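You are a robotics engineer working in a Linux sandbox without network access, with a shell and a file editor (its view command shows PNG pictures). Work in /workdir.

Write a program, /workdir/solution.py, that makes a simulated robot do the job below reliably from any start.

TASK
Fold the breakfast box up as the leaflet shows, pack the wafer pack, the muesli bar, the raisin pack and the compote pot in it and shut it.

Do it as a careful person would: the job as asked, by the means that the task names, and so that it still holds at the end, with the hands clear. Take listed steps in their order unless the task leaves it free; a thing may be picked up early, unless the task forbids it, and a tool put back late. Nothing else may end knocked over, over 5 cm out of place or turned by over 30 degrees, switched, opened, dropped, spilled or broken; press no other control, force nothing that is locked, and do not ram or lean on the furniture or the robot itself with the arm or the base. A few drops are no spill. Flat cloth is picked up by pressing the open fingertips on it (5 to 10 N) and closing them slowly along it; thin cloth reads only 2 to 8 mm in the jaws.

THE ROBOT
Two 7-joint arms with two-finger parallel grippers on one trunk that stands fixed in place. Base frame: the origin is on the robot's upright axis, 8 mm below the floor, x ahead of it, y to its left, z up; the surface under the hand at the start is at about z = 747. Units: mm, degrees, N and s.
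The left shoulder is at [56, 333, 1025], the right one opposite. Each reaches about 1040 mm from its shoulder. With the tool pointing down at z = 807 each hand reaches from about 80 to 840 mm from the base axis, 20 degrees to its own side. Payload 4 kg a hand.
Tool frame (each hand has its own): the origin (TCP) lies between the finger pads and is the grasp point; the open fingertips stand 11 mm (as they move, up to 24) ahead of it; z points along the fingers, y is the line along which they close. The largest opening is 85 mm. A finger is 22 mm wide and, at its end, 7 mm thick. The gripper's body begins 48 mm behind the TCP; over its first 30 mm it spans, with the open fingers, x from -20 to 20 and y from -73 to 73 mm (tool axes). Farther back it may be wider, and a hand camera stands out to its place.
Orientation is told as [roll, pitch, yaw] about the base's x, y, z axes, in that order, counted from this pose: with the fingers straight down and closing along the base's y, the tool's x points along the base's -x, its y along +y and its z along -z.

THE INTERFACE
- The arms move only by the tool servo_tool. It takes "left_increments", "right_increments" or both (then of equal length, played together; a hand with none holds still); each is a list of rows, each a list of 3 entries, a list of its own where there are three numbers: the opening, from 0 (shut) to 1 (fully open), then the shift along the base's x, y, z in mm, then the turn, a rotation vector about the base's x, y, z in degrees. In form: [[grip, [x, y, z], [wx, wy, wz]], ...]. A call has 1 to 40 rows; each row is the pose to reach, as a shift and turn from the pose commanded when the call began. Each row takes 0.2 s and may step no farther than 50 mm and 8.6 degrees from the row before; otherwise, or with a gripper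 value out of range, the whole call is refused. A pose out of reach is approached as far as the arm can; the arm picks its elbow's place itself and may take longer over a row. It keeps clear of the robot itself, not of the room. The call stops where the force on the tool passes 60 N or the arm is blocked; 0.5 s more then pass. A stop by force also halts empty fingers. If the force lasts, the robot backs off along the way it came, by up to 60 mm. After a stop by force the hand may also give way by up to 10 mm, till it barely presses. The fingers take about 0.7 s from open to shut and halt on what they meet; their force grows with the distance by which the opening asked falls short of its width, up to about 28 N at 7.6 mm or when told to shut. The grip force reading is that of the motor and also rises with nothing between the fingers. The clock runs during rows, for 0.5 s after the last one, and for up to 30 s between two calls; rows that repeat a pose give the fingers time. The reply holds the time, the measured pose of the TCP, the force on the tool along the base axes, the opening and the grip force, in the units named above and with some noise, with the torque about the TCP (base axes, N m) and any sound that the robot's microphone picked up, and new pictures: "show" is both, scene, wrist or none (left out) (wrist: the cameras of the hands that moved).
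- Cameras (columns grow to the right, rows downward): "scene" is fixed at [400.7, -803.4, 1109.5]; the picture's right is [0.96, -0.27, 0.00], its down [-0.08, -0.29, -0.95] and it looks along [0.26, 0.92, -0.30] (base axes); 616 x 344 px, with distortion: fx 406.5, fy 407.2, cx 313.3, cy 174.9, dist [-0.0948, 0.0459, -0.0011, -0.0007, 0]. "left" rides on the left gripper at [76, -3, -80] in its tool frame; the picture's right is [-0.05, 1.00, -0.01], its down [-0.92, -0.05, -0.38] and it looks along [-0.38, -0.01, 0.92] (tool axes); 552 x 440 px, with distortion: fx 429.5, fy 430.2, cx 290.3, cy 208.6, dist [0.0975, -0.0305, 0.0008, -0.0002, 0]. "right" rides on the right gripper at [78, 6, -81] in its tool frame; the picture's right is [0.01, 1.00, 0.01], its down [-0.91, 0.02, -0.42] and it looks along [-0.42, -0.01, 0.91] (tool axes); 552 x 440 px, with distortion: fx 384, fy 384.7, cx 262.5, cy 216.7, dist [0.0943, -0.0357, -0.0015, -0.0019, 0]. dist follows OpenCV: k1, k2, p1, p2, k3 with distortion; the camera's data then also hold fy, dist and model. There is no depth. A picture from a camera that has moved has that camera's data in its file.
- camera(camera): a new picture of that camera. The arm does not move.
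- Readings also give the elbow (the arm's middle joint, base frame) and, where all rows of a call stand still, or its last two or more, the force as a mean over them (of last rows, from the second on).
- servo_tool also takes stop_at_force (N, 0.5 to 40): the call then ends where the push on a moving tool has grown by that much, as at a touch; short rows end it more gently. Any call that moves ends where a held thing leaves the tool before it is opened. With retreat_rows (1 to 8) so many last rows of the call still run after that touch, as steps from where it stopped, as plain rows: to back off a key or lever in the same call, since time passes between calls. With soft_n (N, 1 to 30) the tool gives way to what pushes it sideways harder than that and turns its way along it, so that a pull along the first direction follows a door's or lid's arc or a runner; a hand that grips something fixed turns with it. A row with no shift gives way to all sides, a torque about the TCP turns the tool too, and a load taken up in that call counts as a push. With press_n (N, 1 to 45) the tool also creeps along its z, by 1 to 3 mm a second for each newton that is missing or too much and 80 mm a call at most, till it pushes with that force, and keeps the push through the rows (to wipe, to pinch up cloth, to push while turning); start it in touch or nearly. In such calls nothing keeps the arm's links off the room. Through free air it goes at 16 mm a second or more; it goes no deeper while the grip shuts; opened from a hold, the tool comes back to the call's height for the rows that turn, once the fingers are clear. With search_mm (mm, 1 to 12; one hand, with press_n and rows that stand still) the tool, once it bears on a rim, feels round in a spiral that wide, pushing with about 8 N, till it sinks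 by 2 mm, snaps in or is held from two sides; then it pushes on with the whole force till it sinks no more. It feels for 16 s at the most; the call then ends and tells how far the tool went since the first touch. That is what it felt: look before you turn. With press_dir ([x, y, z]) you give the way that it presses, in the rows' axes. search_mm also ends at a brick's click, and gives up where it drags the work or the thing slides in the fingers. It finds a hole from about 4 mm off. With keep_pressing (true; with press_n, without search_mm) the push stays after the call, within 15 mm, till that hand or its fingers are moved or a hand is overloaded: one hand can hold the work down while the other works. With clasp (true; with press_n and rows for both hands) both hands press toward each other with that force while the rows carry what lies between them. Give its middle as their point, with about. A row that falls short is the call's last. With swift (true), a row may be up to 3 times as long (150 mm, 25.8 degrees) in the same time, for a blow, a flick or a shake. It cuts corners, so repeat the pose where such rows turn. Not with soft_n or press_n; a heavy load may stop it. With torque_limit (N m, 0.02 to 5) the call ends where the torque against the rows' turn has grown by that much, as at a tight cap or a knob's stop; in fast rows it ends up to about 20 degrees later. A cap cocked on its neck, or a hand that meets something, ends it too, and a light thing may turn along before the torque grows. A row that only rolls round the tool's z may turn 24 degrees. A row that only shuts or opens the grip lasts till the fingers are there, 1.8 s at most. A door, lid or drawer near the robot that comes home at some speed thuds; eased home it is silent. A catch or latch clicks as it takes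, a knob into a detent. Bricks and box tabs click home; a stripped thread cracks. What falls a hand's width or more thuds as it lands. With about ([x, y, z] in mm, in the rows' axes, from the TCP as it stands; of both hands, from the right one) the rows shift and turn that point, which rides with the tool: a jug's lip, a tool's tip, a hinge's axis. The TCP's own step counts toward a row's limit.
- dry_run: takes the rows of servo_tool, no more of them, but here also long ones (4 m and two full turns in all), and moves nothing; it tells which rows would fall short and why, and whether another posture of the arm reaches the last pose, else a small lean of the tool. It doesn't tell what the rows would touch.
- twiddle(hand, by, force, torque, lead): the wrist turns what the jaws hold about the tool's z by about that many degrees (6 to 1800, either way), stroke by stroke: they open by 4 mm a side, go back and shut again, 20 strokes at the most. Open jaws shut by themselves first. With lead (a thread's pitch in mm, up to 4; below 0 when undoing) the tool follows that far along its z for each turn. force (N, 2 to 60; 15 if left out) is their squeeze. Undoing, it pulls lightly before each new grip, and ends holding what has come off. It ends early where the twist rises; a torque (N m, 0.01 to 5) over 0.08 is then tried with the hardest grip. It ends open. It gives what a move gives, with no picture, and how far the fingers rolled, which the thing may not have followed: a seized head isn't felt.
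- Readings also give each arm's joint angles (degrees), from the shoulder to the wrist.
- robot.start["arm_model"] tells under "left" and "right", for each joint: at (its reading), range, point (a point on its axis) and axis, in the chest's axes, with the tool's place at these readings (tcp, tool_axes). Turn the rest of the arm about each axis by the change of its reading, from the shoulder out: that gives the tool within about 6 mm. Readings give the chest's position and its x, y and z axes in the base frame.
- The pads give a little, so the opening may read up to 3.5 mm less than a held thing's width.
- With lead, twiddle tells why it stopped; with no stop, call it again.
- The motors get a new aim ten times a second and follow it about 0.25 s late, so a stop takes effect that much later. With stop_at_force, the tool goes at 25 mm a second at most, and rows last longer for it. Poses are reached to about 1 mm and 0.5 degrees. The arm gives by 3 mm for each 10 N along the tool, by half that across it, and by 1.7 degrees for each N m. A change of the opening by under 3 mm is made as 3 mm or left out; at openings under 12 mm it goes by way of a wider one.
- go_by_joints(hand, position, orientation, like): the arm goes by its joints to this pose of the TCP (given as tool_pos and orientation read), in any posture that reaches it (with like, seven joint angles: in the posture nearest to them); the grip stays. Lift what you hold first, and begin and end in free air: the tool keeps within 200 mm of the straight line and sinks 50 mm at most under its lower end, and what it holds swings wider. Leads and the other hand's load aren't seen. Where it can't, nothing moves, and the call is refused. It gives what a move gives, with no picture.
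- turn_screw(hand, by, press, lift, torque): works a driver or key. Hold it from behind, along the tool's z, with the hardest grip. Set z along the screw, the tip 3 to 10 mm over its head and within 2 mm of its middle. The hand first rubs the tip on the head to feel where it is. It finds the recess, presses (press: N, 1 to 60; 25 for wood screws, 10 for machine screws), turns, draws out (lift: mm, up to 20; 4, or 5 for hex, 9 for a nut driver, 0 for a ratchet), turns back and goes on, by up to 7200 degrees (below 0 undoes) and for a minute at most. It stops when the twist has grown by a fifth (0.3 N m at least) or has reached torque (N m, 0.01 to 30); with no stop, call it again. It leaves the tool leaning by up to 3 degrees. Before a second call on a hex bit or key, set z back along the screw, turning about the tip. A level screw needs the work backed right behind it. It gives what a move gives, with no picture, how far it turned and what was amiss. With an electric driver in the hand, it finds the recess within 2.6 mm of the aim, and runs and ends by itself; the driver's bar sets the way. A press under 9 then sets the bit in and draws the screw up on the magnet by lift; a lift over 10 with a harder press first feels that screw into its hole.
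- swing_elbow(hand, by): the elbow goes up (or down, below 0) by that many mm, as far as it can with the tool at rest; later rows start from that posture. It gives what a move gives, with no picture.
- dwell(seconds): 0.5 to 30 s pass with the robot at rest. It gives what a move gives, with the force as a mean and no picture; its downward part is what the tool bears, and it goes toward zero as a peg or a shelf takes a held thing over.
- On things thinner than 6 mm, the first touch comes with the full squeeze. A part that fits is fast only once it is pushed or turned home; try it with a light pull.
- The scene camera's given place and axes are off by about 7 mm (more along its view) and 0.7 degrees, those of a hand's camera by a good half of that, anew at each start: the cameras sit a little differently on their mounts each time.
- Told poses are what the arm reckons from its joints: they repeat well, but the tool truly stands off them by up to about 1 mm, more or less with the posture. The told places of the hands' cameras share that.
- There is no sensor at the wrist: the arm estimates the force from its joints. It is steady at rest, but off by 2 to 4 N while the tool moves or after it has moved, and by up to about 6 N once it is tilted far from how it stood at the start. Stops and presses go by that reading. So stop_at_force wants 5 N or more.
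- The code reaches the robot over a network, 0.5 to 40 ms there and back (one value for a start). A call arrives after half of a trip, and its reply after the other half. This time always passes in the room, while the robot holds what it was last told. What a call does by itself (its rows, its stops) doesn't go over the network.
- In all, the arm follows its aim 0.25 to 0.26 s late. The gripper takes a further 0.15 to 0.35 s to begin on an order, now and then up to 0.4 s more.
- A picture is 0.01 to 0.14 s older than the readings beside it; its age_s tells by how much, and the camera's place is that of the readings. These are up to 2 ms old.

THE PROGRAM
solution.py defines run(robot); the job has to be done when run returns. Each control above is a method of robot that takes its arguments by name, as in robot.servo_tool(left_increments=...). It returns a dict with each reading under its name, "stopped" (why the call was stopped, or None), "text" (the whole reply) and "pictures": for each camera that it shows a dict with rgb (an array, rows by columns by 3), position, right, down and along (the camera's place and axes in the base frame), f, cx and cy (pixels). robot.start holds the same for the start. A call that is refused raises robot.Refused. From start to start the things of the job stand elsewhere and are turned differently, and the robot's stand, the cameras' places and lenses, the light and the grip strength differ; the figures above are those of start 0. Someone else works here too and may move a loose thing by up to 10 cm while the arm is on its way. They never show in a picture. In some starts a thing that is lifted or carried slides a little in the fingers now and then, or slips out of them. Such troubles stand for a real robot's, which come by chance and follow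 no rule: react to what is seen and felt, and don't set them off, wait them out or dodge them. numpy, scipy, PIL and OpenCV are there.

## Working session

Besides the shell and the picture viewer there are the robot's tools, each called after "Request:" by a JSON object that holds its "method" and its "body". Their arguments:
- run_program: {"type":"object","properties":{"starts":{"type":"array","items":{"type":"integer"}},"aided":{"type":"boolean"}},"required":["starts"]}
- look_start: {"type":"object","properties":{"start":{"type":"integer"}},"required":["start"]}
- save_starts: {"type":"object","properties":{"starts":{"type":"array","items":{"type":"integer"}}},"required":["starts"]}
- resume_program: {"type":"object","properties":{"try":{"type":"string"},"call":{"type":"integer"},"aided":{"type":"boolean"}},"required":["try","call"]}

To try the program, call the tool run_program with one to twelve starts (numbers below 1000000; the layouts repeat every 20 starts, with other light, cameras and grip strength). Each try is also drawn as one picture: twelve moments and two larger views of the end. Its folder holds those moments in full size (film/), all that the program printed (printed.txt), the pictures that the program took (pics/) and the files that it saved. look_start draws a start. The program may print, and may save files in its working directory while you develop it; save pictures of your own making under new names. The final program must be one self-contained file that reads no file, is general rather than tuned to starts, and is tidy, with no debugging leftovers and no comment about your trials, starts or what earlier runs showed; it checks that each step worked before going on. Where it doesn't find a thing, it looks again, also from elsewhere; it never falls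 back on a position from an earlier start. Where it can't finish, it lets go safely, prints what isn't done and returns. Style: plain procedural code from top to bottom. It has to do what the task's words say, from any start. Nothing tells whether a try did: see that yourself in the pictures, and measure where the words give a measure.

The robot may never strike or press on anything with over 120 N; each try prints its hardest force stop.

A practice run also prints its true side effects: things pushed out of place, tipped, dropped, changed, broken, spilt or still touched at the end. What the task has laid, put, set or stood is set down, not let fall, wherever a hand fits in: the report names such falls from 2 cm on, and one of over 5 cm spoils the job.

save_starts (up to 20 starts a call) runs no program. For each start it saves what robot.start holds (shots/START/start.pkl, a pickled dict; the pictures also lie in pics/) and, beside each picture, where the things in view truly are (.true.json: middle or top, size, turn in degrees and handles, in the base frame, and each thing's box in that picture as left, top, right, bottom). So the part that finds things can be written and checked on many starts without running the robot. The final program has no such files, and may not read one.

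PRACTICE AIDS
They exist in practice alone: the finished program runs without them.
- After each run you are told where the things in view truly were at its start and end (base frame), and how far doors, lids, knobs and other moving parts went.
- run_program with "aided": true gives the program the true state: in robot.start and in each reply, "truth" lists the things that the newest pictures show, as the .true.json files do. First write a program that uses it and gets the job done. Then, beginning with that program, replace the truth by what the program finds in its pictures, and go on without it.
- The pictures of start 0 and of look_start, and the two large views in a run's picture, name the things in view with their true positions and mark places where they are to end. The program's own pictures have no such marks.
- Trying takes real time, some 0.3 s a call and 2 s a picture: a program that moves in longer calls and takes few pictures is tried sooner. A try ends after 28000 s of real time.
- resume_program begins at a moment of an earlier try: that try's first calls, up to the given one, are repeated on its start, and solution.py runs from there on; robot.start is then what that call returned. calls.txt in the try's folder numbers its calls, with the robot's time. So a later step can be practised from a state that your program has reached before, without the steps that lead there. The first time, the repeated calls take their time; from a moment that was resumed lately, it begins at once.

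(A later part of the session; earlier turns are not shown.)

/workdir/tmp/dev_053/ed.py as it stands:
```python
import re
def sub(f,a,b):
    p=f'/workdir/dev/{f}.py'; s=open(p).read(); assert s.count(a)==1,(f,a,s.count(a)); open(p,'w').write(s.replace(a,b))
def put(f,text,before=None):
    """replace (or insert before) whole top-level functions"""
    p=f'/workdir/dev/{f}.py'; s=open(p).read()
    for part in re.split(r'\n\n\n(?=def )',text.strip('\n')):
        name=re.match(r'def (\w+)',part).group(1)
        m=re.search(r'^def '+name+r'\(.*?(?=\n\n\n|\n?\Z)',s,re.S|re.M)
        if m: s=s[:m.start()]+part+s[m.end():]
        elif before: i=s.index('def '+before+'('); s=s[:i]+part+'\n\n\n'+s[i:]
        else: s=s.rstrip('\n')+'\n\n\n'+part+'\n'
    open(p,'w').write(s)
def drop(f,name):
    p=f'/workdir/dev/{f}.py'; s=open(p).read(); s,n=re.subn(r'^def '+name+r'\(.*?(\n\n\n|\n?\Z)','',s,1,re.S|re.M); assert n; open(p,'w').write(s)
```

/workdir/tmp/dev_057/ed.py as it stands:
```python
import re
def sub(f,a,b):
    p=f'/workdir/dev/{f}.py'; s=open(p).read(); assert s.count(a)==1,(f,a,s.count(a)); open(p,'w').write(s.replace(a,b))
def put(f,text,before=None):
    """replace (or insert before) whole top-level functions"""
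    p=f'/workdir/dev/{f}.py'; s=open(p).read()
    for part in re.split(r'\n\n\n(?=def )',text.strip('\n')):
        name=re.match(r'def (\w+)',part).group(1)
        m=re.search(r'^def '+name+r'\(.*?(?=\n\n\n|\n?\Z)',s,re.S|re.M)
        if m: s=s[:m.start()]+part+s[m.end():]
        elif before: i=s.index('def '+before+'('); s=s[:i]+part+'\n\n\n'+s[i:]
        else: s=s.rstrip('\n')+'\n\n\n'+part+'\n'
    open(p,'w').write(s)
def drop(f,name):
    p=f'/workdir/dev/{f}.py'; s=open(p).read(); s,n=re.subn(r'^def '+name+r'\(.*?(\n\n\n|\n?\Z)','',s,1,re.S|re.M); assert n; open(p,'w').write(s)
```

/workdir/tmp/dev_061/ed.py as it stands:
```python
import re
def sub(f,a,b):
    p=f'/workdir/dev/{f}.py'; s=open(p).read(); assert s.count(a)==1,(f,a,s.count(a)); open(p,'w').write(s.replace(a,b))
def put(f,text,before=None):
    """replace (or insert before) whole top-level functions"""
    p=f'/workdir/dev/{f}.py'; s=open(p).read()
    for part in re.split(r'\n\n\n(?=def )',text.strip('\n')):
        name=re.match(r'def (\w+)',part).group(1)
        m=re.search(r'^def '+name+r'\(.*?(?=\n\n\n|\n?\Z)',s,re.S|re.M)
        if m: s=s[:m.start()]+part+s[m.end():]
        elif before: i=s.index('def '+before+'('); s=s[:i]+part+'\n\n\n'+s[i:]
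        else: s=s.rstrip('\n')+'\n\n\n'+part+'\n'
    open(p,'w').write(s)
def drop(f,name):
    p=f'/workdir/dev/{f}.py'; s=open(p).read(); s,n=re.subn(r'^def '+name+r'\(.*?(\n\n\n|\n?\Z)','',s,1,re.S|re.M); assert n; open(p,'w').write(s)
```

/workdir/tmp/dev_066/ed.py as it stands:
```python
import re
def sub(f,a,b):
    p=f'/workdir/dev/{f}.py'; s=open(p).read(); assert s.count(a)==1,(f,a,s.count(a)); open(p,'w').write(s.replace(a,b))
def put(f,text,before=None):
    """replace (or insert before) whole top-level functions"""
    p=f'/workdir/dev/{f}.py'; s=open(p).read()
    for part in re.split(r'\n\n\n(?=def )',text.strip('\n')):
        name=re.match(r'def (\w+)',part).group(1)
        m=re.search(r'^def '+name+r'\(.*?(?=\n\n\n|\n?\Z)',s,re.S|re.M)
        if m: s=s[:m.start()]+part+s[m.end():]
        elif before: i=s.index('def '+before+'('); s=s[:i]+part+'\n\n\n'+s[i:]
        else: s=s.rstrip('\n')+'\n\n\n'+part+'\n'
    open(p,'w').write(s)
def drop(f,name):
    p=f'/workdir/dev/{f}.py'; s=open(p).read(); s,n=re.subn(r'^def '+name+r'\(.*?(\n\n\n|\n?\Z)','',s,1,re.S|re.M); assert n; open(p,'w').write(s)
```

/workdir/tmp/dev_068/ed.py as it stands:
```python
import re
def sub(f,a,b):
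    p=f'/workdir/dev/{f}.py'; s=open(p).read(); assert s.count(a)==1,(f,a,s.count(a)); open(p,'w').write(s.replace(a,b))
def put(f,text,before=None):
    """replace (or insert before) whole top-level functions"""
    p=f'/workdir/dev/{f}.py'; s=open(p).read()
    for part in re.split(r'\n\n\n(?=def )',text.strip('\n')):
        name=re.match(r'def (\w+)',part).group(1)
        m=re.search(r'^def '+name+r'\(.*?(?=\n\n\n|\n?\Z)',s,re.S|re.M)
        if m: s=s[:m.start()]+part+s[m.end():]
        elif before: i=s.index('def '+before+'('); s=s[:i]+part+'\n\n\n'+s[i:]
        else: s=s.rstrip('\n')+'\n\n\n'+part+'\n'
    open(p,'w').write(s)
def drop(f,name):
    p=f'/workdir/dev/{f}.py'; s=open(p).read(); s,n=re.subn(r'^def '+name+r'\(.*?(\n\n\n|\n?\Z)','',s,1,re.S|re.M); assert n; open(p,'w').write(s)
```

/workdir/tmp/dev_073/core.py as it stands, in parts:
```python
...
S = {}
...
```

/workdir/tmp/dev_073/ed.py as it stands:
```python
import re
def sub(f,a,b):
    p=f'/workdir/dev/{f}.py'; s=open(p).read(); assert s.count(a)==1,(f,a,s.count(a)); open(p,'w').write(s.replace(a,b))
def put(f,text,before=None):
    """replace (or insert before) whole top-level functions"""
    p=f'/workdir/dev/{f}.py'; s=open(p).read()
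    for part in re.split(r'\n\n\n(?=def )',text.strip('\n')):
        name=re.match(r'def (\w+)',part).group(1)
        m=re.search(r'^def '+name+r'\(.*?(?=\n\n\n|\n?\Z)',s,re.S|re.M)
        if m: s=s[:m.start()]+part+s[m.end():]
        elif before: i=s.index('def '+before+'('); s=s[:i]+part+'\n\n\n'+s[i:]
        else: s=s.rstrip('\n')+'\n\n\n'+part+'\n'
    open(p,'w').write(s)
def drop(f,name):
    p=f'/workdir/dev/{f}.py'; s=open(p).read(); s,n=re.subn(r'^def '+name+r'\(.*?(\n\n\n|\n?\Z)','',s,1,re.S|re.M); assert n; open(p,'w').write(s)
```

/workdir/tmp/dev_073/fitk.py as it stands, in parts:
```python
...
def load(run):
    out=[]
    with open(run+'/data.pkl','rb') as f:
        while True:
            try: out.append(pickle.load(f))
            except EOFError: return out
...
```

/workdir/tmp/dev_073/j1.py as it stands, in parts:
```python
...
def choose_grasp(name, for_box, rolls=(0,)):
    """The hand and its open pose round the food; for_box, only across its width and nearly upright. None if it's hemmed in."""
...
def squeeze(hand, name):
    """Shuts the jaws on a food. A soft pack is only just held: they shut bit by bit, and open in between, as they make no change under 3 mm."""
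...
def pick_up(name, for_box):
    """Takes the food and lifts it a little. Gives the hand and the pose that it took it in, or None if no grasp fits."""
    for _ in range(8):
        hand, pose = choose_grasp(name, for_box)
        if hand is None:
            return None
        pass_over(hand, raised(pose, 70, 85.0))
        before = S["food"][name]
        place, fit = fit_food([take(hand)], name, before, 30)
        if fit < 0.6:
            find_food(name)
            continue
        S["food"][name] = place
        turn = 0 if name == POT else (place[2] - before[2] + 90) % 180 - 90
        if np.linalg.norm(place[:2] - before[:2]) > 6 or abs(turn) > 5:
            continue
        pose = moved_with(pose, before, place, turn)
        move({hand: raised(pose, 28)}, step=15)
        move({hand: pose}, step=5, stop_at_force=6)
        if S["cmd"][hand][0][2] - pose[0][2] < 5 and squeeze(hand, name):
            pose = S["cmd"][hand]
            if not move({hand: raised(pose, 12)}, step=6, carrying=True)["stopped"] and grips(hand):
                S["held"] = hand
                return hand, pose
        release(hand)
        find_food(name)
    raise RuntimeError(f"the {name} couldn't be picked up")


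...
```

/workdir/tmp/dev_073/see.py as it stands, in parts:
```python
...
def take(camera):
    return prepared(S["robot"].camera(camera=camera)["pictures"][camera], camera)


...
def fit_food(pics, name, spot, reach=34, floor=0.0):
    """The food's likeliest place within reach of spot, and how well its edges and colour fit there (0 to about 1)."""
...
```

```bash
cd /workdir && ./F pass_over grips squeeze release; cat > solution.py <<'E'
def run(robot):
    s=robot.start
    print(s['left_tool_pos'],s['left_orientation'],s['left_opening'],s['left_grip_force'],s['left_contact_force'],s['stopped'])
    for c in ('left','scene'):
        t=robot.camera(camera=c).get('truth',[])
        t=t.get('things',t) if isinstance(t,dict) else t
        print([(x['name'],x['centre'],x['yaw'],x.get('tilt')) for x in t if x['name'] in('wafer pack','breakfast box')])
E
```

```text
def pass_over(hand, pose, **options):
    """Goes to pose just so high that the hand, and a food in it, clear everything. False if it was stopped."""
    here, points, way = S["cmd"][hand], obstacles(None), []
    turn = heading_of(pose) - heading_of(here)
    for t in np.linspace(0, 1, int(max(np.linalg.norm(pose[0] - here[0]) / 28, abs(turn) / 90)) + 2):
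        tcp, axes, opening = between(here, (pose[0], rot(W, -turn) @ pose[1], pose[2]), t)
        apart = np.linalg.norm(points[:, :2] - tcp[:2], axis=1)
        clear = max(S["table"] + 10, (points[:, 2] - 1.2 * np.maximum(apart - 90, 0)).max()) + 40
        way.append((tcp + max(0, clear - tcp[2]) * W, rot(W, turn * t) @ axes, opening))
    if move({hand: way + [pose]}, **options)["stopped"]:
        return False
    true_up(hand)
    return True

def grips(hand):
    return grip_force(hand) > 0.25

def squeeze(hand, name):
    """Shuts the jaws on a food. A soft pack is only just held: they shut bit by bit, and open in between, as they make no change under 3 mm."""
    tcp, axes, _ = S["cmd"][hand]
    width = np.ptp(food_corners(name, S["food"][name]) @ axes[:, 1])
    if name == POT:
        move({hand: (tcp, axes, width - 6)}, hold=4)
        return grips(hand)
    for opening in np.arange(width + 1.8, width - 5, -0.35):
        move({hand: (tcp, axes, opening + 4.5)}, hold=4)
        reply = move({hand: (tcp, axes, opening)}, hold=4, carrying=True)
        if reply[hand + "_grip_force"] > 0.1 and grip_force(hand) > 0.8:
            return S["last"][hand + "_opening"] < opening + 3
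    return False

def release(hand):
    pose = (*S["cmd"][hand][:2], min(85, max(S["last"][hand + "_opening"] + 9, S["cmd"][hand][2])))
    move({hand: pose}, hold=2)
    S["held"] = None
    move({hand: raised(pose, 70)}, step=15)
```

Request:
{"method": "resume_program", "body": {"try": "076_start304", "call": 438, "aided": true}}

```text
start 304: the program ran to its end; ended at 782 s after 2 calls; force stops 0; side effects: bb waffles is still touched; picture: runs/077_start304/film.png
truly, at the start (base frame, mm): breakfast box middle [564.0, 110.0, 734.0], turned -173.0 degrees; wafer pack middle [786.0, 323.0, 743.0], turned 166.0 degrees; breakfast box inside top [564.0, 109.0, 735.0], turned -173.0 degrees; muesli bar middle [497.0, 424.0, 742.0], turned 99.0 degrees; raisin pack middle [747.0, -250.0, 743.0], turned 143.0 degrees; compote pot middle [473.0, -277.0, 744.0], turned 95.0 degrees; breakfast box inner wall middle [542.0, 281.0, 734.0], turned to -0.0 degrees (shut 90.0, open 0.0); breakfast box wall top middle [546.0, 252.0, 734.0], turned to -0.0 degrees (shut 90.0, open 0.0); breakfast box right lid wing middle [480.0, -127.0, 734.0], turned to 0.0 degrees (shut 90.0, open 0.0); breakfast box front wall middle [550.0, 223.0, 734.0], turned to -0.0 degrees (shut 90.0, open 0.0); breakfast box right back ear middle [456.0, -17.0, 734.0], turned to 0.0 degrees (shut 90.0, open 0.0); breakfast box right front ear middle [428.0, 207.0, 734.0], turned to -0.0 degrees (shut 90.0, open 0.0); breakfast box left front ear middle [672.0, 237.0, 734.0], turned to -0.0 degrees (shut 90.0, open 0.0); breakfast box lid middle [591.0, -109.0, 734.0], turned to 0.0 degrees (shut 90.0, open 0.0); breakfast box lid flap middle [604.0, -212.0, 734.0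], turned to 0.0 degrees (shut 90.0, open 0.0); breakfast box back wall middle [578.0, -2.0, 734.0], turned to -0.0 degrees (shut 90.0, open 0.0)
truly, at the end (base frame, mm): breakfast box middle [526.0, 93.0, 734.0], turned -177.0 degrees; wafer pack middle [499.0, 51.0, 769.0], turned -87.0 degrees; breakfast box inside top [526.0, 91.0, 735.0], turned -177.0 degrees; muesli bar middle [498.0, 487.0, 742.0], turned 180.0 degrees; raisin pack middle [712.0, -429.0, 743.0], turned 180.0 degrees; compote pot middle [503.0, -447.0, 744.0], turned 95.0 degrees; breakfast box right side middle [430.0, 88.0, 761.0], turned to 89.1 degrees (shut 90.0, open 0.0); breakfast box inner wall middle [522.0, 172.0, 761.0], turned to 91.7 degrees (shut 90.0, open 0.0); breakfast box right back ear middle [463.0, 3.0, 761.0], turned to 83.0 degrees (shut 90.0, open 0.0); breakfast box back wall middle [532.0, -17.0, 746.0], turned to 27.7 degrees (shut 90.0, open 0.0); breakfast box left side middle [623.0, 97.0, 761.0], turned to 89.5 degrees (shut 90.0, open 0.0); breakfast box right lid wing middle [445.0, -83.0, 837.0], turned to 96.0 degrees (shut 90.0, open 0.0); breakfast box lid middle [536.0, -93.0, 822.0], turned to 22.9 degrees (shut 90.0, open 0.0); breakfast box lid flap middle [538.0, -139.0, 906.0], turned to 52.2 degrees (shut 90.0, open 0.0); long divider middle [648.0, -638.0, 755.0], turned 3.0 degrees
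truly, parts that move: breakfast box inner wall turns from 90 (shut) to 0 (open) degrees: -0 at the start, -0 to 108.7 on the way, 91.7 at the end; breakfast box wall top turns from 90 (shut) to 0 (open) degrees: -0 at the start, -0.1 to 104.8 on the way, 87.5 at the end; breakfast box right lid wing turns from 90 (shut) to 0 (open) degrees: 0 at the start, 0 to 165.9 on the way, 96 at the end; breakfast box front wall turns from 90 (shut) to 0 (open) degrees: -0 at the start, -0 to 91.2 on the way, 89.5 at the end; breakfast box right back ear turns from 90 (shut) to 0 (open) degrees: 0 at the start, -41.4 to 145.7 on the way, 83 at the end; breakfast box right front ear turns from 90 (shut) to 0 (open) degrees: -0 at the start, -41.5 to 147.6 on the way, 89.6 at the end; breakfast box left front ear turns from 90 (shut) to 0 (open) degrees: -0 at the start, -27.9 to 146.4 on the way, 89.6 at the end; breakfast box lid turns from 90 (shut) to 0 (open) degrees: 0 at the start, -1.1 to 46.3 on the way, 22.9 at the end
[496.6, 92.0, 763.7] [0.1, 0.2, -87.2] 45.6 1.8 [3.1, -0.7, 4.4] None
[('breakfast box', [526.0, 93.0, 734.0], -177.0, 0), ('wafer pack', [499.0, 51.0, 769.0], -87.0, 29)]
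[('breakfast box', [526.0, 93.0, 734.0], -177.0, 0), ('wafer pack', [499.0, 51.0, 769.0], -87.0, 29)]
```

```bash
cd /workdir && cp tmp/final_076.py solution.py; ls runs/077*/pics
```

```text
491_left.json
491_left.png
492_scene.json
492_scene.png
```

```bash
cd /workdir && cp runs/077_start304/solution.py solution.py
```

```text
(no output)
```

Request:
{"method": "resume_program", "body": {"try": "076_start304", "call": 430, "aided": true}}

```text
start 304: the program ran to its end; ended at 769 s after 2 calls; force stops 0; side effects: bb waffles is still touched; picture: runs/078_start304/film.png
truly, at the start (base frame, mm): breakfast box middle [564.0, 110.0, 734.0], turned -173.0 degrees; wafer pack middle [786.0, 323.0, 743.0], turned 166.0 degrees; breakfast box inside top [564.0, 109.0, 735.0], turned -173.0 degrees; muesli bar middle [497.0, 424.0, 742.0], turned 99.0 degrees; raisin pack middle [747.0, -250.0, 743.0], turned 143.0 degrees; compote pot middle [473.0, -277.0, 744.0], turned 95.0 degrees; breakfast box inner wall middle [542.0, 281.0, 734.0], turned to -0.0 degrees (shut 90.0, open 0.0); breakfast box wall top middle [546.0, 252.0, 734.0], turned to -0.0 degrees (shut 90.0, open 0.0); breakfast box right lid wing middle [480.0, -127.0, 734.0], turned to 0.0 degrees (shut 90.0, open 0.0); breakfast box front wall middle [550.0, 223.0, 734.0], turned to -0.0 degrees (shut 90.0, open 0.0); breakfast box right back ear middle [456.0, -17.0, 734.0], turned to 0.0 degrees (shut 90.0, open 0.0); breakfast box right front ear middle [428.0, 207.0, 734.0], turned to -0.0 degrees (shut 90.0, open 0.0); breakfast box left front ear middle [672.0, 237.0, 734.0], turned to -0.0 degrees (shut 90.0, open 0.0); breakfast box lid middle [591.0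, -109.0, 734.0], turned to 0.0 degrees (shut 90.0, open 0.0); breakfast box lid flap middle [604.0, -212.0, 734.0], turned to 0.0 degrees (shut 90.0, open 0.0); breakfast box back wall middle [578.0, -2.0, 734.0], turned to -0.0 degrees (shut 90.0, open 0.0)
truly, at the end (base frame, mm): breakfast box middle [528.0, 93.0, 734.0], turned -177.0 degrees; wafer pack middle [665.0, 475.0, 752.0], turned -180.0 degrees; muesli bar middle [498.0, 487.0, 742.0], turned 180.0 degrees; raisin pack middle [712.0, -429.0, 743.0], turned 180.0 degrees; compote pot middle [503.0, -447.0, 744.0], turned 95.0 degrees; breakfast box wall top middle [523.0, 177.0, 787.0], turned to 87.5 degrees (shut 90.0, open 0.0); breakfast box inner wall middle [524.0, 173.0, 761.0], turned to 91.7 degrees (shut 90.0, open 0.0); long divider middle [648.0, -638.0, 755.0], turned 3.0 degrees; breakfast box lid flap middle [540.0, -140.0, 905.0], turned to 52.2 degrees (shut 90.0, open 0.0); breakfast box left side middle [624.0, 98.0, 761.0], turned to 89.5 degrees (shut 90.0, open 0.0); breakfast box right lid wing middle [447.0, -84.0, 837.0], turned to 96.0 degrees (shut 90.0, open 0.0)
truly, parts that move: breakfast box inner wall turns from 90 (shut) to 0 (open) degrees: -0 at the start, -0 to 108.7 on the way, 91.7 at the end; breakfast box wall top turns from 90 (shut) to 0 (open) degrees: -0 at the start, -0.1 to 104.8 on the way, 87.5 at the end; breakfast box right lid wing turns from 90 (shut) to 0 (open) degrees: 0 at the start, 0 to 165.9 on the way, 96 at the end; breakfast box front wall turns from 90 (shut) to 0 (open) degrees: -0 at the start, -0 to 91.2 on the way, 89.5 at the end; breakfast box right back ear turns from 90 (shut) to 0 (open) degrees: 0 at the start, -41.4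 to 145.7 on the way, 83 at the end; breakfast box right front ear turns from 90 (shut) to 0 (open) degrees: -0 at the start, -41.5 to 147.6 on the way, 89.6 at the end; breakfast box left front ear turns from 90 (shut) to 0 (open) degrees: -0 at the start, -27.9 to 146.4 on the way, 89.6 at the end; breakfast box lid turns from 90 (shut) to 0 (open) degrees: 0 at the start, -1.1 to 46.3 on the way, 22.4 at the end
[707.5, 474.4, 772.6] [0.1, -0.1, -179.9] 45.6 1.9 [1.7, -2.9, -1.0] None
[('breakfast box', [528.0, 93.0, 734.0], -177.0, 0), ('wafer pack', [665.0, 475.0, 752.0], -180.0, 3)]
[('breakfast box', [528.0, 93.0, 734.0], -177.0, 0), ('wafer pack', [665.0, 475.0, 752.0], -180.0, 3)]
```

```bash
cd /workdir && cp tmp/final_076.py solution.py; python3 - <<'E'
import cv2,glob,numpy as np
P=[sorted(glob.glob('/workdir/runs/078*/pics/*left.png'))[0],sorted(glob.glob('/workdir/runs/077*/pics/*left.png'))[0]]
cv2.imwrite('/workdir/tmp/a.png',np.hstack([cv2.resize(cv2.imread(p),(440,350)) for p in P]))
E
```

```text
(no output)
```

View /workdir/tmp/a.png

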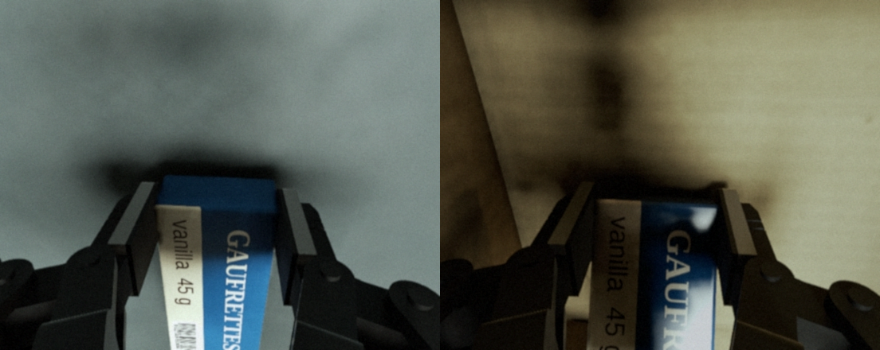

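```bash
cd /workdir && ./F fit_food choose_grasp; cat runs/076_start304/pics/445_left.json | tr -d ' \n' | cut -c1-500; echo; python3 - <<'E'
import json,cv2,numpy as np
j=json.load(open('/workdir/runs/076_start304/pics/445_left.json')); im=cv2.imread('/workdir/runs/076_start304/pics/445_left.png')
def pr(p):
    d=np.array(p)-j['position']; return int(j['cx']+j['f']*(d@j['right'])/(d@j['along'])),int(j['cy']+j['f']*(d@j['down'])/(d@j['along']))
cv2.circle(im,pr([665,475,753]),5,(0,255,0),2); cv2.circle(im,pr([707.5,474.4,753]),5,(0,0,255),2)
cv2.imwrite('/workdir/tmp/a.png',im)
E
```

```text
def fit_food(pics, name, spot, reach=34, floor=0.0):
    """The food's likeliest place within reach of spot, and how well its edges and colour fit there (0 to about 1)."""
    size = np.array(FOOD[name][0])
    best = (0.0, spot[0], spot[1], 0.0, 1.0)
    for cell, reach, yaws, scales in ((2.0, reach, range(0, 360, 4), (-0.045, 0, 0.045)), (0.8, 4, range(-3, 4), np.arange(-3, 4) * 0.015)):
        n = int((np.hypot(*size[:2]) * 0.55 + 2) / cell)
        grid = level_grid(best[1:3], [cell * (n + int(reach / cell))] * 2, cell, S["table"] + floor + size[2])
        seen, count = 0, np.zeros(grid.shape[:2])
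        for pic in pics:
            shown = sample(cv2.erode(pic["open"], np.ones((5, 5))), project(pic, grid))
            if shown.mean() > 0.2:
                edges = edge_field(pic, grid, cell)
                seen = seen + np.dstack([edges.real, edges.imag, sample(colour_map(pic, name), project(pic, grid))]) * shown[..., None]
                count += shown
        if not count.any():
            return None, 0.0
        seen, tried = (seen / np.maximum(count, 1)[..., None]).astype(np.float32), []
        for scale in best[4] + np.array(scales):
            points, normals, coloured = food_marks(name, scale)
            for yaw in best[3] + np.array([0] if name == POT else yaws):
                turn, pattern = np.exp(1j * np.radians(yaw)), np.zeros((2 * n + 1, 2 * n + 1, 3), np.float32)
                twice = (normals * turn) ** 2
                for at, value in ((points * turn, np.c_[twice.real, twice.imag, 0 * twice.real]), (coloured * turn, np.array([0, 0, 0.3]))):
                    np.add.at(pattern, (np.round(at.real / cell).astype(int) + n, np.round(at.imag / cell).astype(int) + n), value / len(at))
                score = cv2.matchTemplate(seen, pattern, cv2.TM_CCORR)
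                i, j = np.unravel_index(score.argmax(), score.shape)
                tried.append((score[i, j], *grid[i + n, j + n, :2], yaw, scale))
        best = max(tried)
    return np.array([*best[1:4], *size[:2] * best[4], size[2]]), best[0]

def choose_grasp(name, for_box, rolls=(0,)):
    """The hand and its open pose round the food; for_box, only across its width and nearly upright. None if it's hemmed in."""
    x, y, yaw, length, width, _ = S["food"][name]
    turns = [(t, width) for t in range(0, 360, 15 if name == POT else 180)]
    turns += [(t, length) for t in (90, 270) if length < 72 and name != POT and not for_box]
    pitches = (0, 10, -10, 20) + (() if for_box else (30, 40, 48))
    points, best = obstacles(name), (-np.inf, None, None)
    for (turn, across), pitch, roll, shift, play in itertools.product(turns, pitches, rolls, (0, -18, 18) if length > 80 else (0,), (16, 8)):
        heading = (yaw + turn + 180) % 360 - 180
        score = play / 4 - 0.15 * abs(pitch) - 0.4 * abs(roll) - 0.12 * abs(shift) - 0.01 * abs(heading) - (across > width)
        if abs(heading) > 115 or score <= best[0]:
            continue
        axes, opening = upright(heading, pitch, roll), min(85, across + play)
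        height = 6 + 0.15 * abs(pitch) + 0.33 * abs(roll)
        tips = np.array([x, y, S["table"] + height]) + rot(W, heading)[:, 0] * (shift + 0.12 * pitch)
        pose = (tips - axes[:, 2] * tip_reach(across), axes, opening)
        hands = [h for h in HANDS if in_reach(h, pose) and in_reach(h, raised(pose, 70))]
        gap = min(clearance(pose, points), clearance(raised(pose, 70, 85.0), points))
        score += 2 * min(gap - 5, 0) + 0.2 * min(clearance(pose, S["fence"]) - 15, 0)
        if hands and gap > 0 and score > best[0]:
            best = score, max(hands, key=lambda h: y * shoulder(h)[1]), pose
    return best[1:]

{"position":[785.9,474.2,914.7],"right":[0.0167,-0.9987,-0.0487],"down":[-0.872,-0.0384,0.4881],"along":[-0.4893,0.0344,-0.8715],"f":375.4,"cx":275.9,"cy":218.3,"fy":375.3,"dist":[0.0618,-0.0107,-0.0003,0.001,0],"model":"radial","age_s":0.039}
```

View /workdir/tmp/a.png

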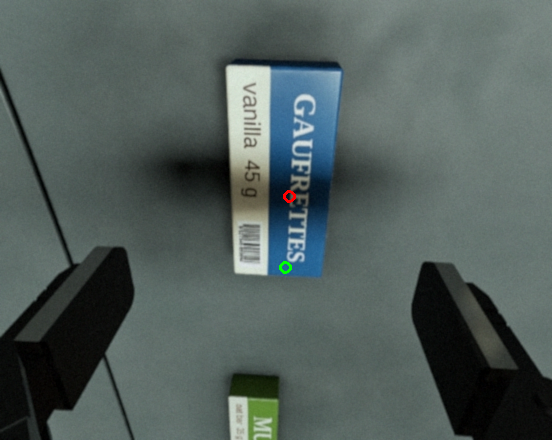

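```bash
cd /workdir && cp runs/077_start304/solution.py solution.py
```

```text
(no output)
```

Request:
{"method": "resume_program", "body": {"try": "076_start304", "call": 423, "aided": true}}

```text
start 304: the program ran to its end; ended at 762 s after 2 calls; force stops 0; side effects: bb waffles is still touched; picture: runs/079_start304/film.png
truly, at the start (base frame, mm): breakfast box middle [564.0, 110.0, 734.0], turned -173.0 degrees; wafer pack middle [786.0, 323.0, 743.0], turned 166.0 degrees; breakfast box inside top [564.0, 109.0, 735.0], turned -173.0 degrees; muesli bar middle [497.0, 424.0, 742.0], turned 99.0 degrees; raisin pack middle [747.0, -250.0, 743.0], turned 143.0 degrees; compote pot middle [473.0, -277.0, 744.0], turned 95.0 degrees; breakfast box inner wall middle [542.0, 281.0, 734.0], turned to -0.0 degrees (shut 90.0, open 0.0); breakfast box wall top middle [546.0, 252.0, 734.0], turned to -0.0 degrees (shut 90.0, open 0.0); breakfast box right lid wing middle [480.0, -127.0, 734.0], turned to 0.0 degrees (shut 90.0, open 0.0); breakfast box front wall middle [550.0, 223.0, 734.0], turned to -0.0 degrees (shut 90.0, open 0.0); breakfast box right back ear middle [456.0, -17.0, 734.0], turned to 0.0 degrees (shut 90.0, open 0.0); breakfast box right front ear middle [428.0, 207.0, 734.0], turned to -0.0 degrees (shut 90.0, open 0.0); breakfast box left front ear middle [672.0, 237.0, 734.0], turned to -0.0 degrees (shut 90.0, open 0.0); breakfast box lid middle [591.0, -109.0, 734.0], turned to 0.0 degrees (shut 90.0, open 0.0); breakfast box lid flap middle [604.0, -212.0, 734.0], turned to 0.0 degrees (shut 90.0, open 0.0); breakfast box back wall middle [578.0, -2.0, 734.0], turned to -0.0 degrees (shut 90.0,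 open 0.0)
truly, at the end (base frame, mm): breakfast box middle [528.0, 93.0, 734.0], turned -177.0 degrees; wafer pack middle [665.0, 475.0, 743.0], turned -180.0 degrees; muesli bar middle [498.0, 487.0, 742.0], turned 180.0 degrees; raisin pack middle [712.0, -429.0, 743.0], turned 180.0 degrees; compote pot middle [503.0, -447.0, 744.0], turned 95.0 degrees; breakfast box wall top middle [523.0, 177.0, 787.0], turned to 87.5 degrees (shut 90.0, open 0.0); breakfast box inner wall middle [524.0, 173.0, 761.0], turned to 91.7 degrees (shut 90.0, open 0.0); long divider middle [648.0, -638.0, 755.0], turned 3.0 degrees; breakfast box lid flap middle [540.0, -140.0, 905.0], turned to 52.2 degrees (shut 90.0, open 0.0); breakfast box left side middle [624.0, 98.0, 761.0], turned to 89.5 degrees (shut 90.0, open 0.0); breakfast box right lid wing middle [447.0, -84.0, 837.0], turned to 96.0 degrees (shut 90.0, open 0.0)
truly, parts that move: breakfast box inner wall turns from 90 (shut) to 0 (open) degrees: -0 at the start, -0 to 108.7 on the way, 91.7 at the end; breakfast box wall top turns from 90 (shut) to 0 (open) degrees: -0 at the start, -0.1 to 104.8 on the way, 87.5 at the end; breakfast box right lid wing turns from 90 (shut) to 0 (open) degrees: 0 at the start, 0 to 165.9 on the way, 96 at the end; breakfast box front wall turns from 90 (shut) to 0 (open) degrees: -0 at the start, -0 to 91.2 on the way, 89.5 at the end; breakfast box right back ear turns from 90 (shut) to 0 (open) degrees: 0 at the start, -41.4 to 145.7 on the way, 83 at the end; breakfast box right front ear turns from 90 (shut) to 0 (open) degrees: -0 at the start, -41.5 to 147.6 on the way, 89.6 at the end; breakfast box left front ear turns from 90 (shut) to 0 (open) degrees: -0 at the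 start, -27.9 to 146.4 on the way, 89.6 at the end; breakfast box lid turns from 90 (shut) to 0 (open) degrees: 0 at the start, -1.1 to 46.3 on the way, 22.4 at the end
[707.5, 474.5, 761.1] [0.1, -0.1, -179.9] 45.6 1.9 [1.3, -2.5, 0.3] None
[('breakfast box', [528.0, 93.0, 734.0], -177.0, 0), ('wafer pack', [665.0, 475.0, 743.0], -180.0, 0)]
[('breakfast box', [528.0, 93.0, 734.0], -177.0, 0), ('wafer pack', [665.0, 475.0, 743.0], -180.0, 0)]
```

```bash
cd /workdir && cp tmp/final_076.py solution.py
```

```text
(no output)
```

```bash
cd /workdir && cp -r dev tmp/dev_076 && grep -l 'def pick_up' dev/j?.py && cat > tmp/e.py <<'E'
exec(open('/workdir/dev/ed.py').read())
put('j1','''def still_there(hand, name):
    """Whether the hand's camera finds the food where the grasp was aimed."""
    place, _ = fit_food([take(hand)], name, S["food"][name], 45)
    return place is not None and np.linalg.norm(place[:2] - S["food"][name][:2]) < 12
''','pick_up')
sub('j1','''    for _ in range(8):
        hand, pose = choose_grasp(name, for_box)''','''    for attempt in range(10):
        hand, pose = choose_grasp(name, for_box)''')
sub('j1','< 5 and squeeze(hand, name):','< 5 and squeeze(hand, name) and (attempt > 3 or still_there(hand, name)):')
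E
python3 tmp/e.py && ./M -u make_room
```

```text
dev/j1.py
```

Request:
{"method": "run_program", "body": {"starts": [241,244,253,258], "aided": true}}

```text
start 241: the program ran to its end; ended at 324 s after 213 calls; force stops 0; side effects: none; picture: runs/080_start241/film.png
truly, at the start (base frame, mm): breakfast box middle [554.0, 64.0, 745.0], turned 177.0 degrees; wafer pack middle [447.0, 438.0, 755.0], turned 170.0 degrees; breakfast box inside top [554.0, 62.0, 746.0], turned 177.0 degrees; muesli bar middle [472.0, 310.0, 753.0], turned 39.0 degrees; raisin pack middle [430.0, -298.0, 753.0], turned 115.0 degrees; compote pot middle [550.0, -362.0, 755.0], turned -54.0 degrees; breakfast box inner wall middle [562.0, 236.0, 745.0], turned to -0.0 degrees (shut 90.0, open 0.0); breakfast box wall top middle [560.0, 207.0, 745.0], turned to -0.0 degrees (shut 90.0, open 0.0); breakfast box right front ear middle [436.0, 182.0, 745.0], turned to -0.0 degrees (shut 90.0, open 0.0); breakfast box front wall middle [559.0, 177.0, 745.0], turned to -0.0 degrees (shut 90.0, open 0.0); breakfast box lid middle [544.0, -157.0, 745.0], turned to 0.0 degrees (shut 90.0, open 0.0); breakfast box lid flap middle [540.0, -260.0, 745.0], turned to 0.0 degrees (shut 90.0, open 0.0); breakfast box right lid wing middle [432.0, -156.0, 745.0], turned to 0.0 degrees (shut 90.0, open 0.0); breakfast box right side middle [431.0, 69.0, 745.0], turned to 0.0 degrees (shut 90.0, open 0.0); breakfast box back wall middle [549.0, -49.0, 745.0], turned to -0.0 degrees (shut 90.0, open 0.0); breakfast box left front ear middle [682.0, 171.0, 745.0], turned to -0.0 degrees (shut 90.0, open 0.0)
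truly, at the end (base frame, mm): breakfast box middle [555.0, 64.0, 745.0], turned 177.0 degrees; wafer pack middle [449.0, 487.0, 755.0], turned 180.0 degrees; breakfast box inside top [554.0, 63.0, 746.0], turned 177.0 degrees; muesli bar middle [562.0, 487.0, 753.0], turned 0.0 degrees; raisin pack middle [427.0, -445.0, 753.0], turned -180.0 degrees; compote pot middle [516.0, -446.0, 755.0], turned -54.0 degrees; short divider middle [581.0, -534.0, 769.0], turned -3.0 degrees; long divider middle [579.0, -577.0, 769.0], turned -3.0 degrees; short divider middle [577.0, -620.0, 769.0], turned -3.0 degrees; divider holder middle [577.0, -620.0, 752.0], turned -93.0 degrees; long divider middle [575.0, -663.0, 769.0], turned -3.0 degrees; breakfast box lid flap middle [540.0, -260.0, 745.0], turned to 0.0 degrees (shut 90.0, open 0.0); breakfast box inner wall middle [562.0, 237.0, 745.0], turned to 0.0 degrees (shut 90.0, open 0.0); short divider middle [600.0, -749.0, 765.0], turned 7.0 degrees; breakfast box wall top middle [561.0, 207.0, 745.0], turned to 0.0 degrees (shut 90.0, open 0.0); breakfast box right front ear middle [437.0, 182.0, 745.0], turned to 0.0 degrees (shut 90.0, open 0.0)
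truly, parts that move: breakfast box inner wall turns from 90 (shut) to 0 (open) degrees: -0 at the start, -0 to -0 on the way, 0 at the end; breakfast box wall top turns from 90 (shut) to 0 (open) degrees: -0 at the start, -0 to -0 on the way, 0 at the end; breakfast box right front ear turns from 90 (shut) to 0 (open) degrees: -0 at the start, -0 to -0 on the way, 0 at the end; breakfast box front wall turns from 90 (shut) to 0 (open) degrees: -0 at the start, -0 to -0 on the way, 0 at the end; breakfast box lid turns from 90 (shut) to 0 (open) degrees: 0 at the start, 0 to 0 on the way, -0 at the end; breakfast box lid flap turns from 90 (shut) to 0 (open) degrees: 0 at the start, 0 to 0 on the way, 0 at the end; breakfast box right lid wing turns from 90 (shut) to 0 (open) degrees: 0 at the start, 0 to 0 on the way, 0 at the end; breakfast box right side turns from 90 (shut) to 0 (open) degrees: 0 at the start, 0 to 0 on the way, 0 at the end

start 244: the program ran to its end; ended at 306 s after 190 calls; force stops 0; side effects: none; picture: runs/080_start244/film.png
truly, at the start (base frame, mm): breakfast box middle [564.0, 110.0, 734.0], turned -173.0 degrees; wafer pack middle [786.0, 323.0, 743.0], turned 166.0 degrees; breakfast box inside top [564.0, 109.0, 735.0], turned -173.0 degrees; muesli bar middle [497.0, 424.0, 742.0], turned 99.0 degrees; raisin pack middle [747.0, -250.0, 743.0], turned 143.0 degrees; compote pot middle [473.0, -277.0, 744.0], turned 95.0 degrees; breakfast box inner wall middle [542.0, 281.0, 734.0], turned to -0.0 degrees (shut 90.0, open 0.0); breakfast box wall top middle [546.0, 252.0, 734.0], turned to -0.0 degrees (shut 90.0, open 0.0); breakfast box front wall middle [550.0, 223.0, 734.0], turned to -0.0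 degrees (shut 90.0, open 0.0); breakfast box left front ear middle [672.0, 237.0, 734.0], turned to -0.0 degrees (shut 90.0, open 0.0); breakfast box right front ear middle [428.0, 207.0, 734.0], turned to -0.0 degrees (shut 90.0, open 0.0); breakfast box right lid wing middle [480.0, -127.0, 734.0], turned to 0.0 degrees (shut 90.0, open 0.0); breakfast box lid flap middle [604.0, -212.0, 734.0], turned to 0.0 degrees (shut 90.0, open 0.0); breakfast box lid middle [591.0, -109.0, 734.0], turned to 0.0 degrees (shut 90.0, open 0.0); breakfast box left side middle [686.0, 126.0, 734.0], turned to 0.0 degrees (shut 90.0, open 0.0); breakfast box right side middle [442.0, 95.0, 734.0], turned to 0.0 degrees (shut 90.0, open 0.0)
truly, at the end (base frame, mm): breakfast box middle [564.0, 110.0, 734.0], turned -173.0 degrees; wafer pack middle [702.0, 477.0, 743.0], turned -180.0 degrees; breakfast box inside top [564.0, 109.0, 736.0], turned -173.0 degrees; muesli bar middle [497.0, 486.0, 742.0], turned -180.0 degrees; raisin pack middle [713.0, -428.0, 743.0], turned 180.0 degrees; compote pot middle [503.0, -446.0, 744.0], turned 95.0 degrees; short divider middle [646.0, -601.0, 755.0], turned 3.0 degrees; long divider middle [648.0, -638.0, 755.0], turned 3.0 degrees; breakfast box inner wall middle [543.0, 282.0, 734.0], turned to -0.0 degrees (shut 90.0, open 0.0); breakfast box wall top middle [546.0, 252.0, 734.0], turned to -0.0 degrees (shut 90.0, open 0.0); divider holder middle [650.0, -674.0, 740.0], turned -87.0 degrees; breakfast box front wall middle [550.0, 223.0, 734.0], turned to 0.0 degrees (shut 90.0, open 0.0); breakfast box right front ear middle [428.0, 207.0, 734.0], turned to 0.0 degrees (shut 90.0, open 0.0); breakfast box lid flap middle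 [605.0, -212.0, 734.0], turned to 0.0 degrees (shut 90.0, open 0.0); breakfast box left front ear middle [672.0, 237.0, 734.0], turned to 0.0 degrees (shut 90.0, open 0.0)
truly, parts that move: breakfast box inner wall turns from 90 (shut) to 0 (open) degrees: -0 at the start, -0 to -0 on the way, -0 at the end; breakfast box wall top turns from 90 (shut) to 0 (open) degrees: -0 at the start, -0 to -0 on the way, -0 at the end; breakfast box front wall turns from 90 (shut) to 0 (open) degrees: -0 at the start, -0 to -0 on the way, 0 at the end; breakfast box left front ear turns from 90 (shut) to 0 (open) degrees: -0 at the start, -0 to -0 on the way, 0 at the end; breakfast box right front ear turns from 90 (shut) to 0 (open) degrees: -0 at the start, -0 to -0 on the way, 0 at the end; breakfast box right lid wing turns from 90 (shut) to 0 (open) degrees: 0 at the start, 0 to 0 on the way, 0 at the end; breakfast box lid flap turns from 90 (shut) to 0 (open) degrees: 0 at the start, 0 to 0 on the way, 0 at the end; breakfast box lid turns from 90 (shut) to 0 (open) degrees: 0 at the start, 0 to 0 on the way, 0 at the end

start 253: the program ran to its end; ended at 703 s after 460 calls; force stops 0; side effects: none; picture: runs/080_start253/film.png
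truly, at the start (base frame, mm): breakfast box middle [585.0, -26.0, 750.0], turned -151.0 degrees; wafer pack middle [500.0, 309.0, 760.0], turned 135.0 degrees; breakfast box inside top [585.0, -27.0, 751.0], turned -151.0 degrees; muesli bar middle [699.0, 399.0, 757.0], turned -58.0 degrees; raisin pack middle [934.0, -457.0, 759.0], turned -133.0 degrees; compote pot middle [528.0, -306.0, 761.0], turned -145.0 degrees; breakfast box right back ear middle [530.0, -183.0, 750.0], turned to 0.0 degrees (shut 90.0, open 0.0); breakfast box inner wall middle [502.0, 126.0, 750.0], turned to -0.0 degrees (shut 90.0, open 0.0); breakfast box right lid wing middle [593.0, -277.0, 750.0], turned to 0.0 degrees (shut 90.0, open 0.0); breakfast box wall top middle [516.0, 100.0, 750.0], turned to -0.0 degrees (shut 90.0, open 0.0); breakfast box front wall middle [531.0, 74.0, 750.0], turned to -0.0 degrees (shut 90.0, open 0.0); breakfast box right side middle [476.0, -84.0, 750.0], turned to 0.0 degrees (shut 90.0, open 0.0); breakfast box left front ear middle [639.0, 132.0, 750.0], turned to -0.0 degrees (shut 90.0, open 0.0); breakfast box back wall middle [639.0, -125.0, 750.0], turned to -0.0 degrees (shut 90.0, open 0.0); breakfast box lid middle [690.0, -220.0, 750.0], turned to 0.0 degrees (shut 90.0, open 0.0); breakfast box right front ear middle [423.0, 15.0, 750.0], turned to -0.0 degrees (shut 90.0, open 0.0)
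truly, at the end (base frame, mm): breakfast box middle [585.0, -25.0, 750.0], turned -151.0 degrees; wafer pack middle [569.0, 488.0, 760.0], turned 180.0 degrees; breakfast box inside top [586.0, -27.0, 751.0], turned -151.0 degrees; muesli bar middle [700.0, 484.0, 757.0], turned 0.0 degrees; raisin pack middle [934.0, -457.0, 759.0], turned -133.0 degrees; compote pot middle [543.0, -447.0, 761.0], turned -145.0 degrees; breakfast box right lid wing middle [593.0, -277.0, 750.0], turned to 0.0 degrees (shut 90.0, open 0.0); short divider middle [703.0, -699.0, 772.0], turned 6.0 degrees; breakfast box right back ear middle [530.0, -183.0, 750.0], turned to 0.0 degrees (shut 90.0, open 0.0); breakfast box lid flap middle [740.0, -311.0, 750.0], turned to 0.0 degrees (shut 90.0, open 0.0); long divider middle [707.0, -738.0, 772.0], turned 6.0 degrees
truly, parts that move: breakfast box right back ear turns from 90 (shut) to 0 (open) degrees: 0 at the start, 0 to 0 on the way, 0 at the end; breakfast box inner wall turns from 90 (shut) to 0 (open) degrees: -0 at the start, -0 to -0 on the way, 0 at the end; breakfast box right lid wing turns from 90 (shut) to 0 (open) degrees: 0 at the start, 0 to 0 on the way, 0 at the end; breakfast box wall top turns from 90 (shut) to 0 (open) degrees: -0 at the start, -0 to -0 on the way, 0 at the end; breakfast box front wall turns from 90 (shut) to 0 (open) degrees: -0 at the start, -0 to -0 on the way, -0 at the end; breakfast box right side turns from 90 (shut) to 0 (open) degrees: 0 at the start, 0 to 0 on the way, 0 at the end; breakfast box left front ear turns from 90 (shut) to 0 (open) degrees: -0 at the start, -0 to -0 on the way, 0 at the end; breakfast box back wall turns from 90 (shut) to 0 (open) degrees: -0 at the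 start, -0 to -0 on the way, 0 at the end

start 258: the program ran to its end; ended at 706 s after 471 calls; force stops 0; side effects: none; picture: runs/080_start258/film.png
truly, at the start (base frame, mm): breakfast box middle [518.0, 2.0, 737.0], turned -156.0 degrees; wafer pack middle [515.0, 346.0, 747.0], turned 79.0 degrees; breakfast box inside top [519.0, 0.0, 739.0], turned -156.0 degrees; muesli bar middle [676.0, 288.0, 745.0], turned 130.0 degrees; raisin pack middle [570.0, -390.0, 746.0], turned -51.0 degrees; compote pot middle [491.0, -400.0, 748.0], turned -36.0 degrees; breakfast box right lid wing middle [508.0, -249.0, 737.0], turned to 0.0 degrees (shut 90.0, open 0.0); breakfast box right back ear middle [453.0, -152.0, 737.0], turned to 0.0 degrees (shut 90.0, open 0.0); breakfast box lid middle [610.0, -200.0, 737.0], turned to 0.0 degrees (shut 90.0, open 0.0); breakfast box back wall middle [565.0, -101.0, 737.0], turned to -0.0 degrees (shut 90.0, open 0.0); breakfast box lid flap middle [652.0, -294.0, 737.0], turned to 0.0 degrees (shut 90.0, open 0.0); breakfast box inner wall middle [447.0, 159.0, 737.0], turned to -0.0 degrees (shut 90.0, open 0.0); breakfast box wall top middle [459.0, 132.0, 737.0], turned to -0.0 degrees (shut 90.0, open 0.0); breakfast box left front ear middle [584.0, 155.0, 737.0], turned to -0.0 degrees (shut 90.0, open 0.0); breakfast box front wall middle [471.0, 105.0, 737.0], turned to -0.0 degrees (shut 90.0, open 0.0); breakfast box right side middle [406.0, -49.0, 737.0], turned to 0.0 degrees (shut 90.0, open 0.0)
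truly, at the end (base frame, mm): breakfast box middle [518.0, 2.0, 738.0], turned -156.0 degrees; wafer pack middle [508.0, 486.0, 747.0], turned 0.0 degrees; breakfast box inside top [519.0, 0.0, 739.0], turned -156.0 degrees; muesli bar middle [716.0, 386.0, 745.0], turned 180.0 degrees; raisin pack middle [581.0, -445.0, 746.0], turned 0.0 degrees; compote pot middle [491.0, -445.0, 748.0], turned -36.0 degrees; short divider middle [579.0, -659.0, 762.0], turned 1.0 degrees; long divider middle [580.0, -701.0, 762.0], turned 1.0 degrees; breakfast box right lid wing middle [508.0, -249.0, 738.0], turned to 0.0 degrees (shut 90.0, open 0.0); short divider middle [581.0, -744.0, 762.0], turned 1.0 degrees; breakfast box lid flap middle [652.0, -294.0, 737.0], turned to 0.0 degrees (shut 90.0, open 0.0); divider holder middle [581.0, -744.0, 745.0], turned -89.0 degrees; long divider middle [582.0, -787.0, 762.0], turned 1.0 degrees; breakfast box lid middle [610.0, -200.0, 738.0], turned to -0.0 degrees (shut 90.0, open 0.0); breakfast box inner wall middle [447.0, 159.0, 737.0], turned to -0.0 degrees (shut 90.0, open 0.0); breakfast box right back ear middle [453.0, -152.0, 738.0], turned to 0.0 degrees (shut 90.0, open 0.0)
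truly, parts that move: breakfast box right lid wing turns from 90 (shut) to 0 (open) degrees: 0 at the start, 0 to 0 on the way, 0 at the end; breakfast box right back ear turns from 90 (shut) to 0 (open) degrees: 0 at the start, 0 to 0 on the way, 0 at the end; breakfast box lid turns from 90 (shut) to 0 (open) degrees: 0 at the start, 0 to 0 on the way, -0 at the end; breakfast box back wall turns from 90 (shut) to 0 (open) degrees: -0 at the start, -0 to -0 on the way, 0 at the end; breakfast box lid flap turns from 90 (shut) to 0 (open) degrees: 0 at the start, 0 to 0 on the way, 0 at the end; breakfast box inner wall turns from 90 (shut) to 0 (open) degrees: -0 at the start, -0 to -0 on the way, -0 at the end; breakfast box wall top turns from 90 (shut) to 0 (open) degrees: -0 at the start, -0 to -0 on the way, -0 at the end; breakfast box left front ear turns from 90 (shut) to 0 (open) degrees: -0 at the start, -0 to -0 on the way, 0 at the end
```

```bash
cd /workdir && cp tmp/final_076.py solution.py; grep -hE '^(f still_there|==|XX)' runs/080*/log.txt | cut -c1-150
```

```text
== survey c37 t=88
f still_there:2<pick_up:19 c66 wafer  q=0.50 [457, 440, 170, 92, 41] uv[-112.5, 370.1] err [9.2, -0.0] w-1.8
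f still_there:2<pick_up:19 c111 muesli q=0.47 [470, 312, 39, 96, 29] uv[-94.7, 242.8] err [-0.4, 1.0] w-0.7
f still_there:2<pick_up:19 c141 compot q=0.72 [550, -362, 0, 49, 49] uv[13.8, -427.6] err [-0.4, -0.4] w-2.7
f still_there:2<pick_up:19 c194 raisin q=0.71 [430, -298, 116, 57, 39] uv[-108.4, -368.8] err [-0.0, -0.4] w-1.1
== make_room c213 t=324
== survey c36 t=88
f still_there:2<pick_up:19 c55 wafer  q=0.53 [789, 326, 165, 95, 43] uv[250.7, 185.7] err [2.8, 0.6] w-3.4
f still_there:2<pick_up:19 c94 muesli q=0.54 [499, 421, 99, 101, 31] uv[-25.0, 316.6] err [0.8, -4.2] w-2.2
f still_there:2<pick_up:19 c124 compot q=0.57 [474, -279, 0, 48, 48] uv[-137.6, -374.3] err [1.0, -0.8] w-1.2
f still_there:2<pick_up:19 c171 raisin q=0.58 [747, -250, 143, 56, 38] uv[136.6, -380.5] err [-0.2, -0.4] w-0.7
== make_room c190 t=306
== survey c32 t=75
f still_there:2<pick_up:19 c441 compot q=0.61 [527, -307, 0, 50, 50] uv[-184.1, -220.4] err [-0.8, -1.2] w0.1
== make_room c460 t=703
== survey c37 t=91
f still_there:2<pick_up:19 c415 compot q=0.60 [492, -402, 0, 48, 48] uv[-192.5, -355.3] err [1.0, -1.4] w-2.2
f still_there:2<pick_up:19 c452 raisin q=0.71 [571, -393, 310, 63, 43] uv[-117.1, -379.9] err [0.8, -3.2] w-2.3
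== make_room c471 t=706
```

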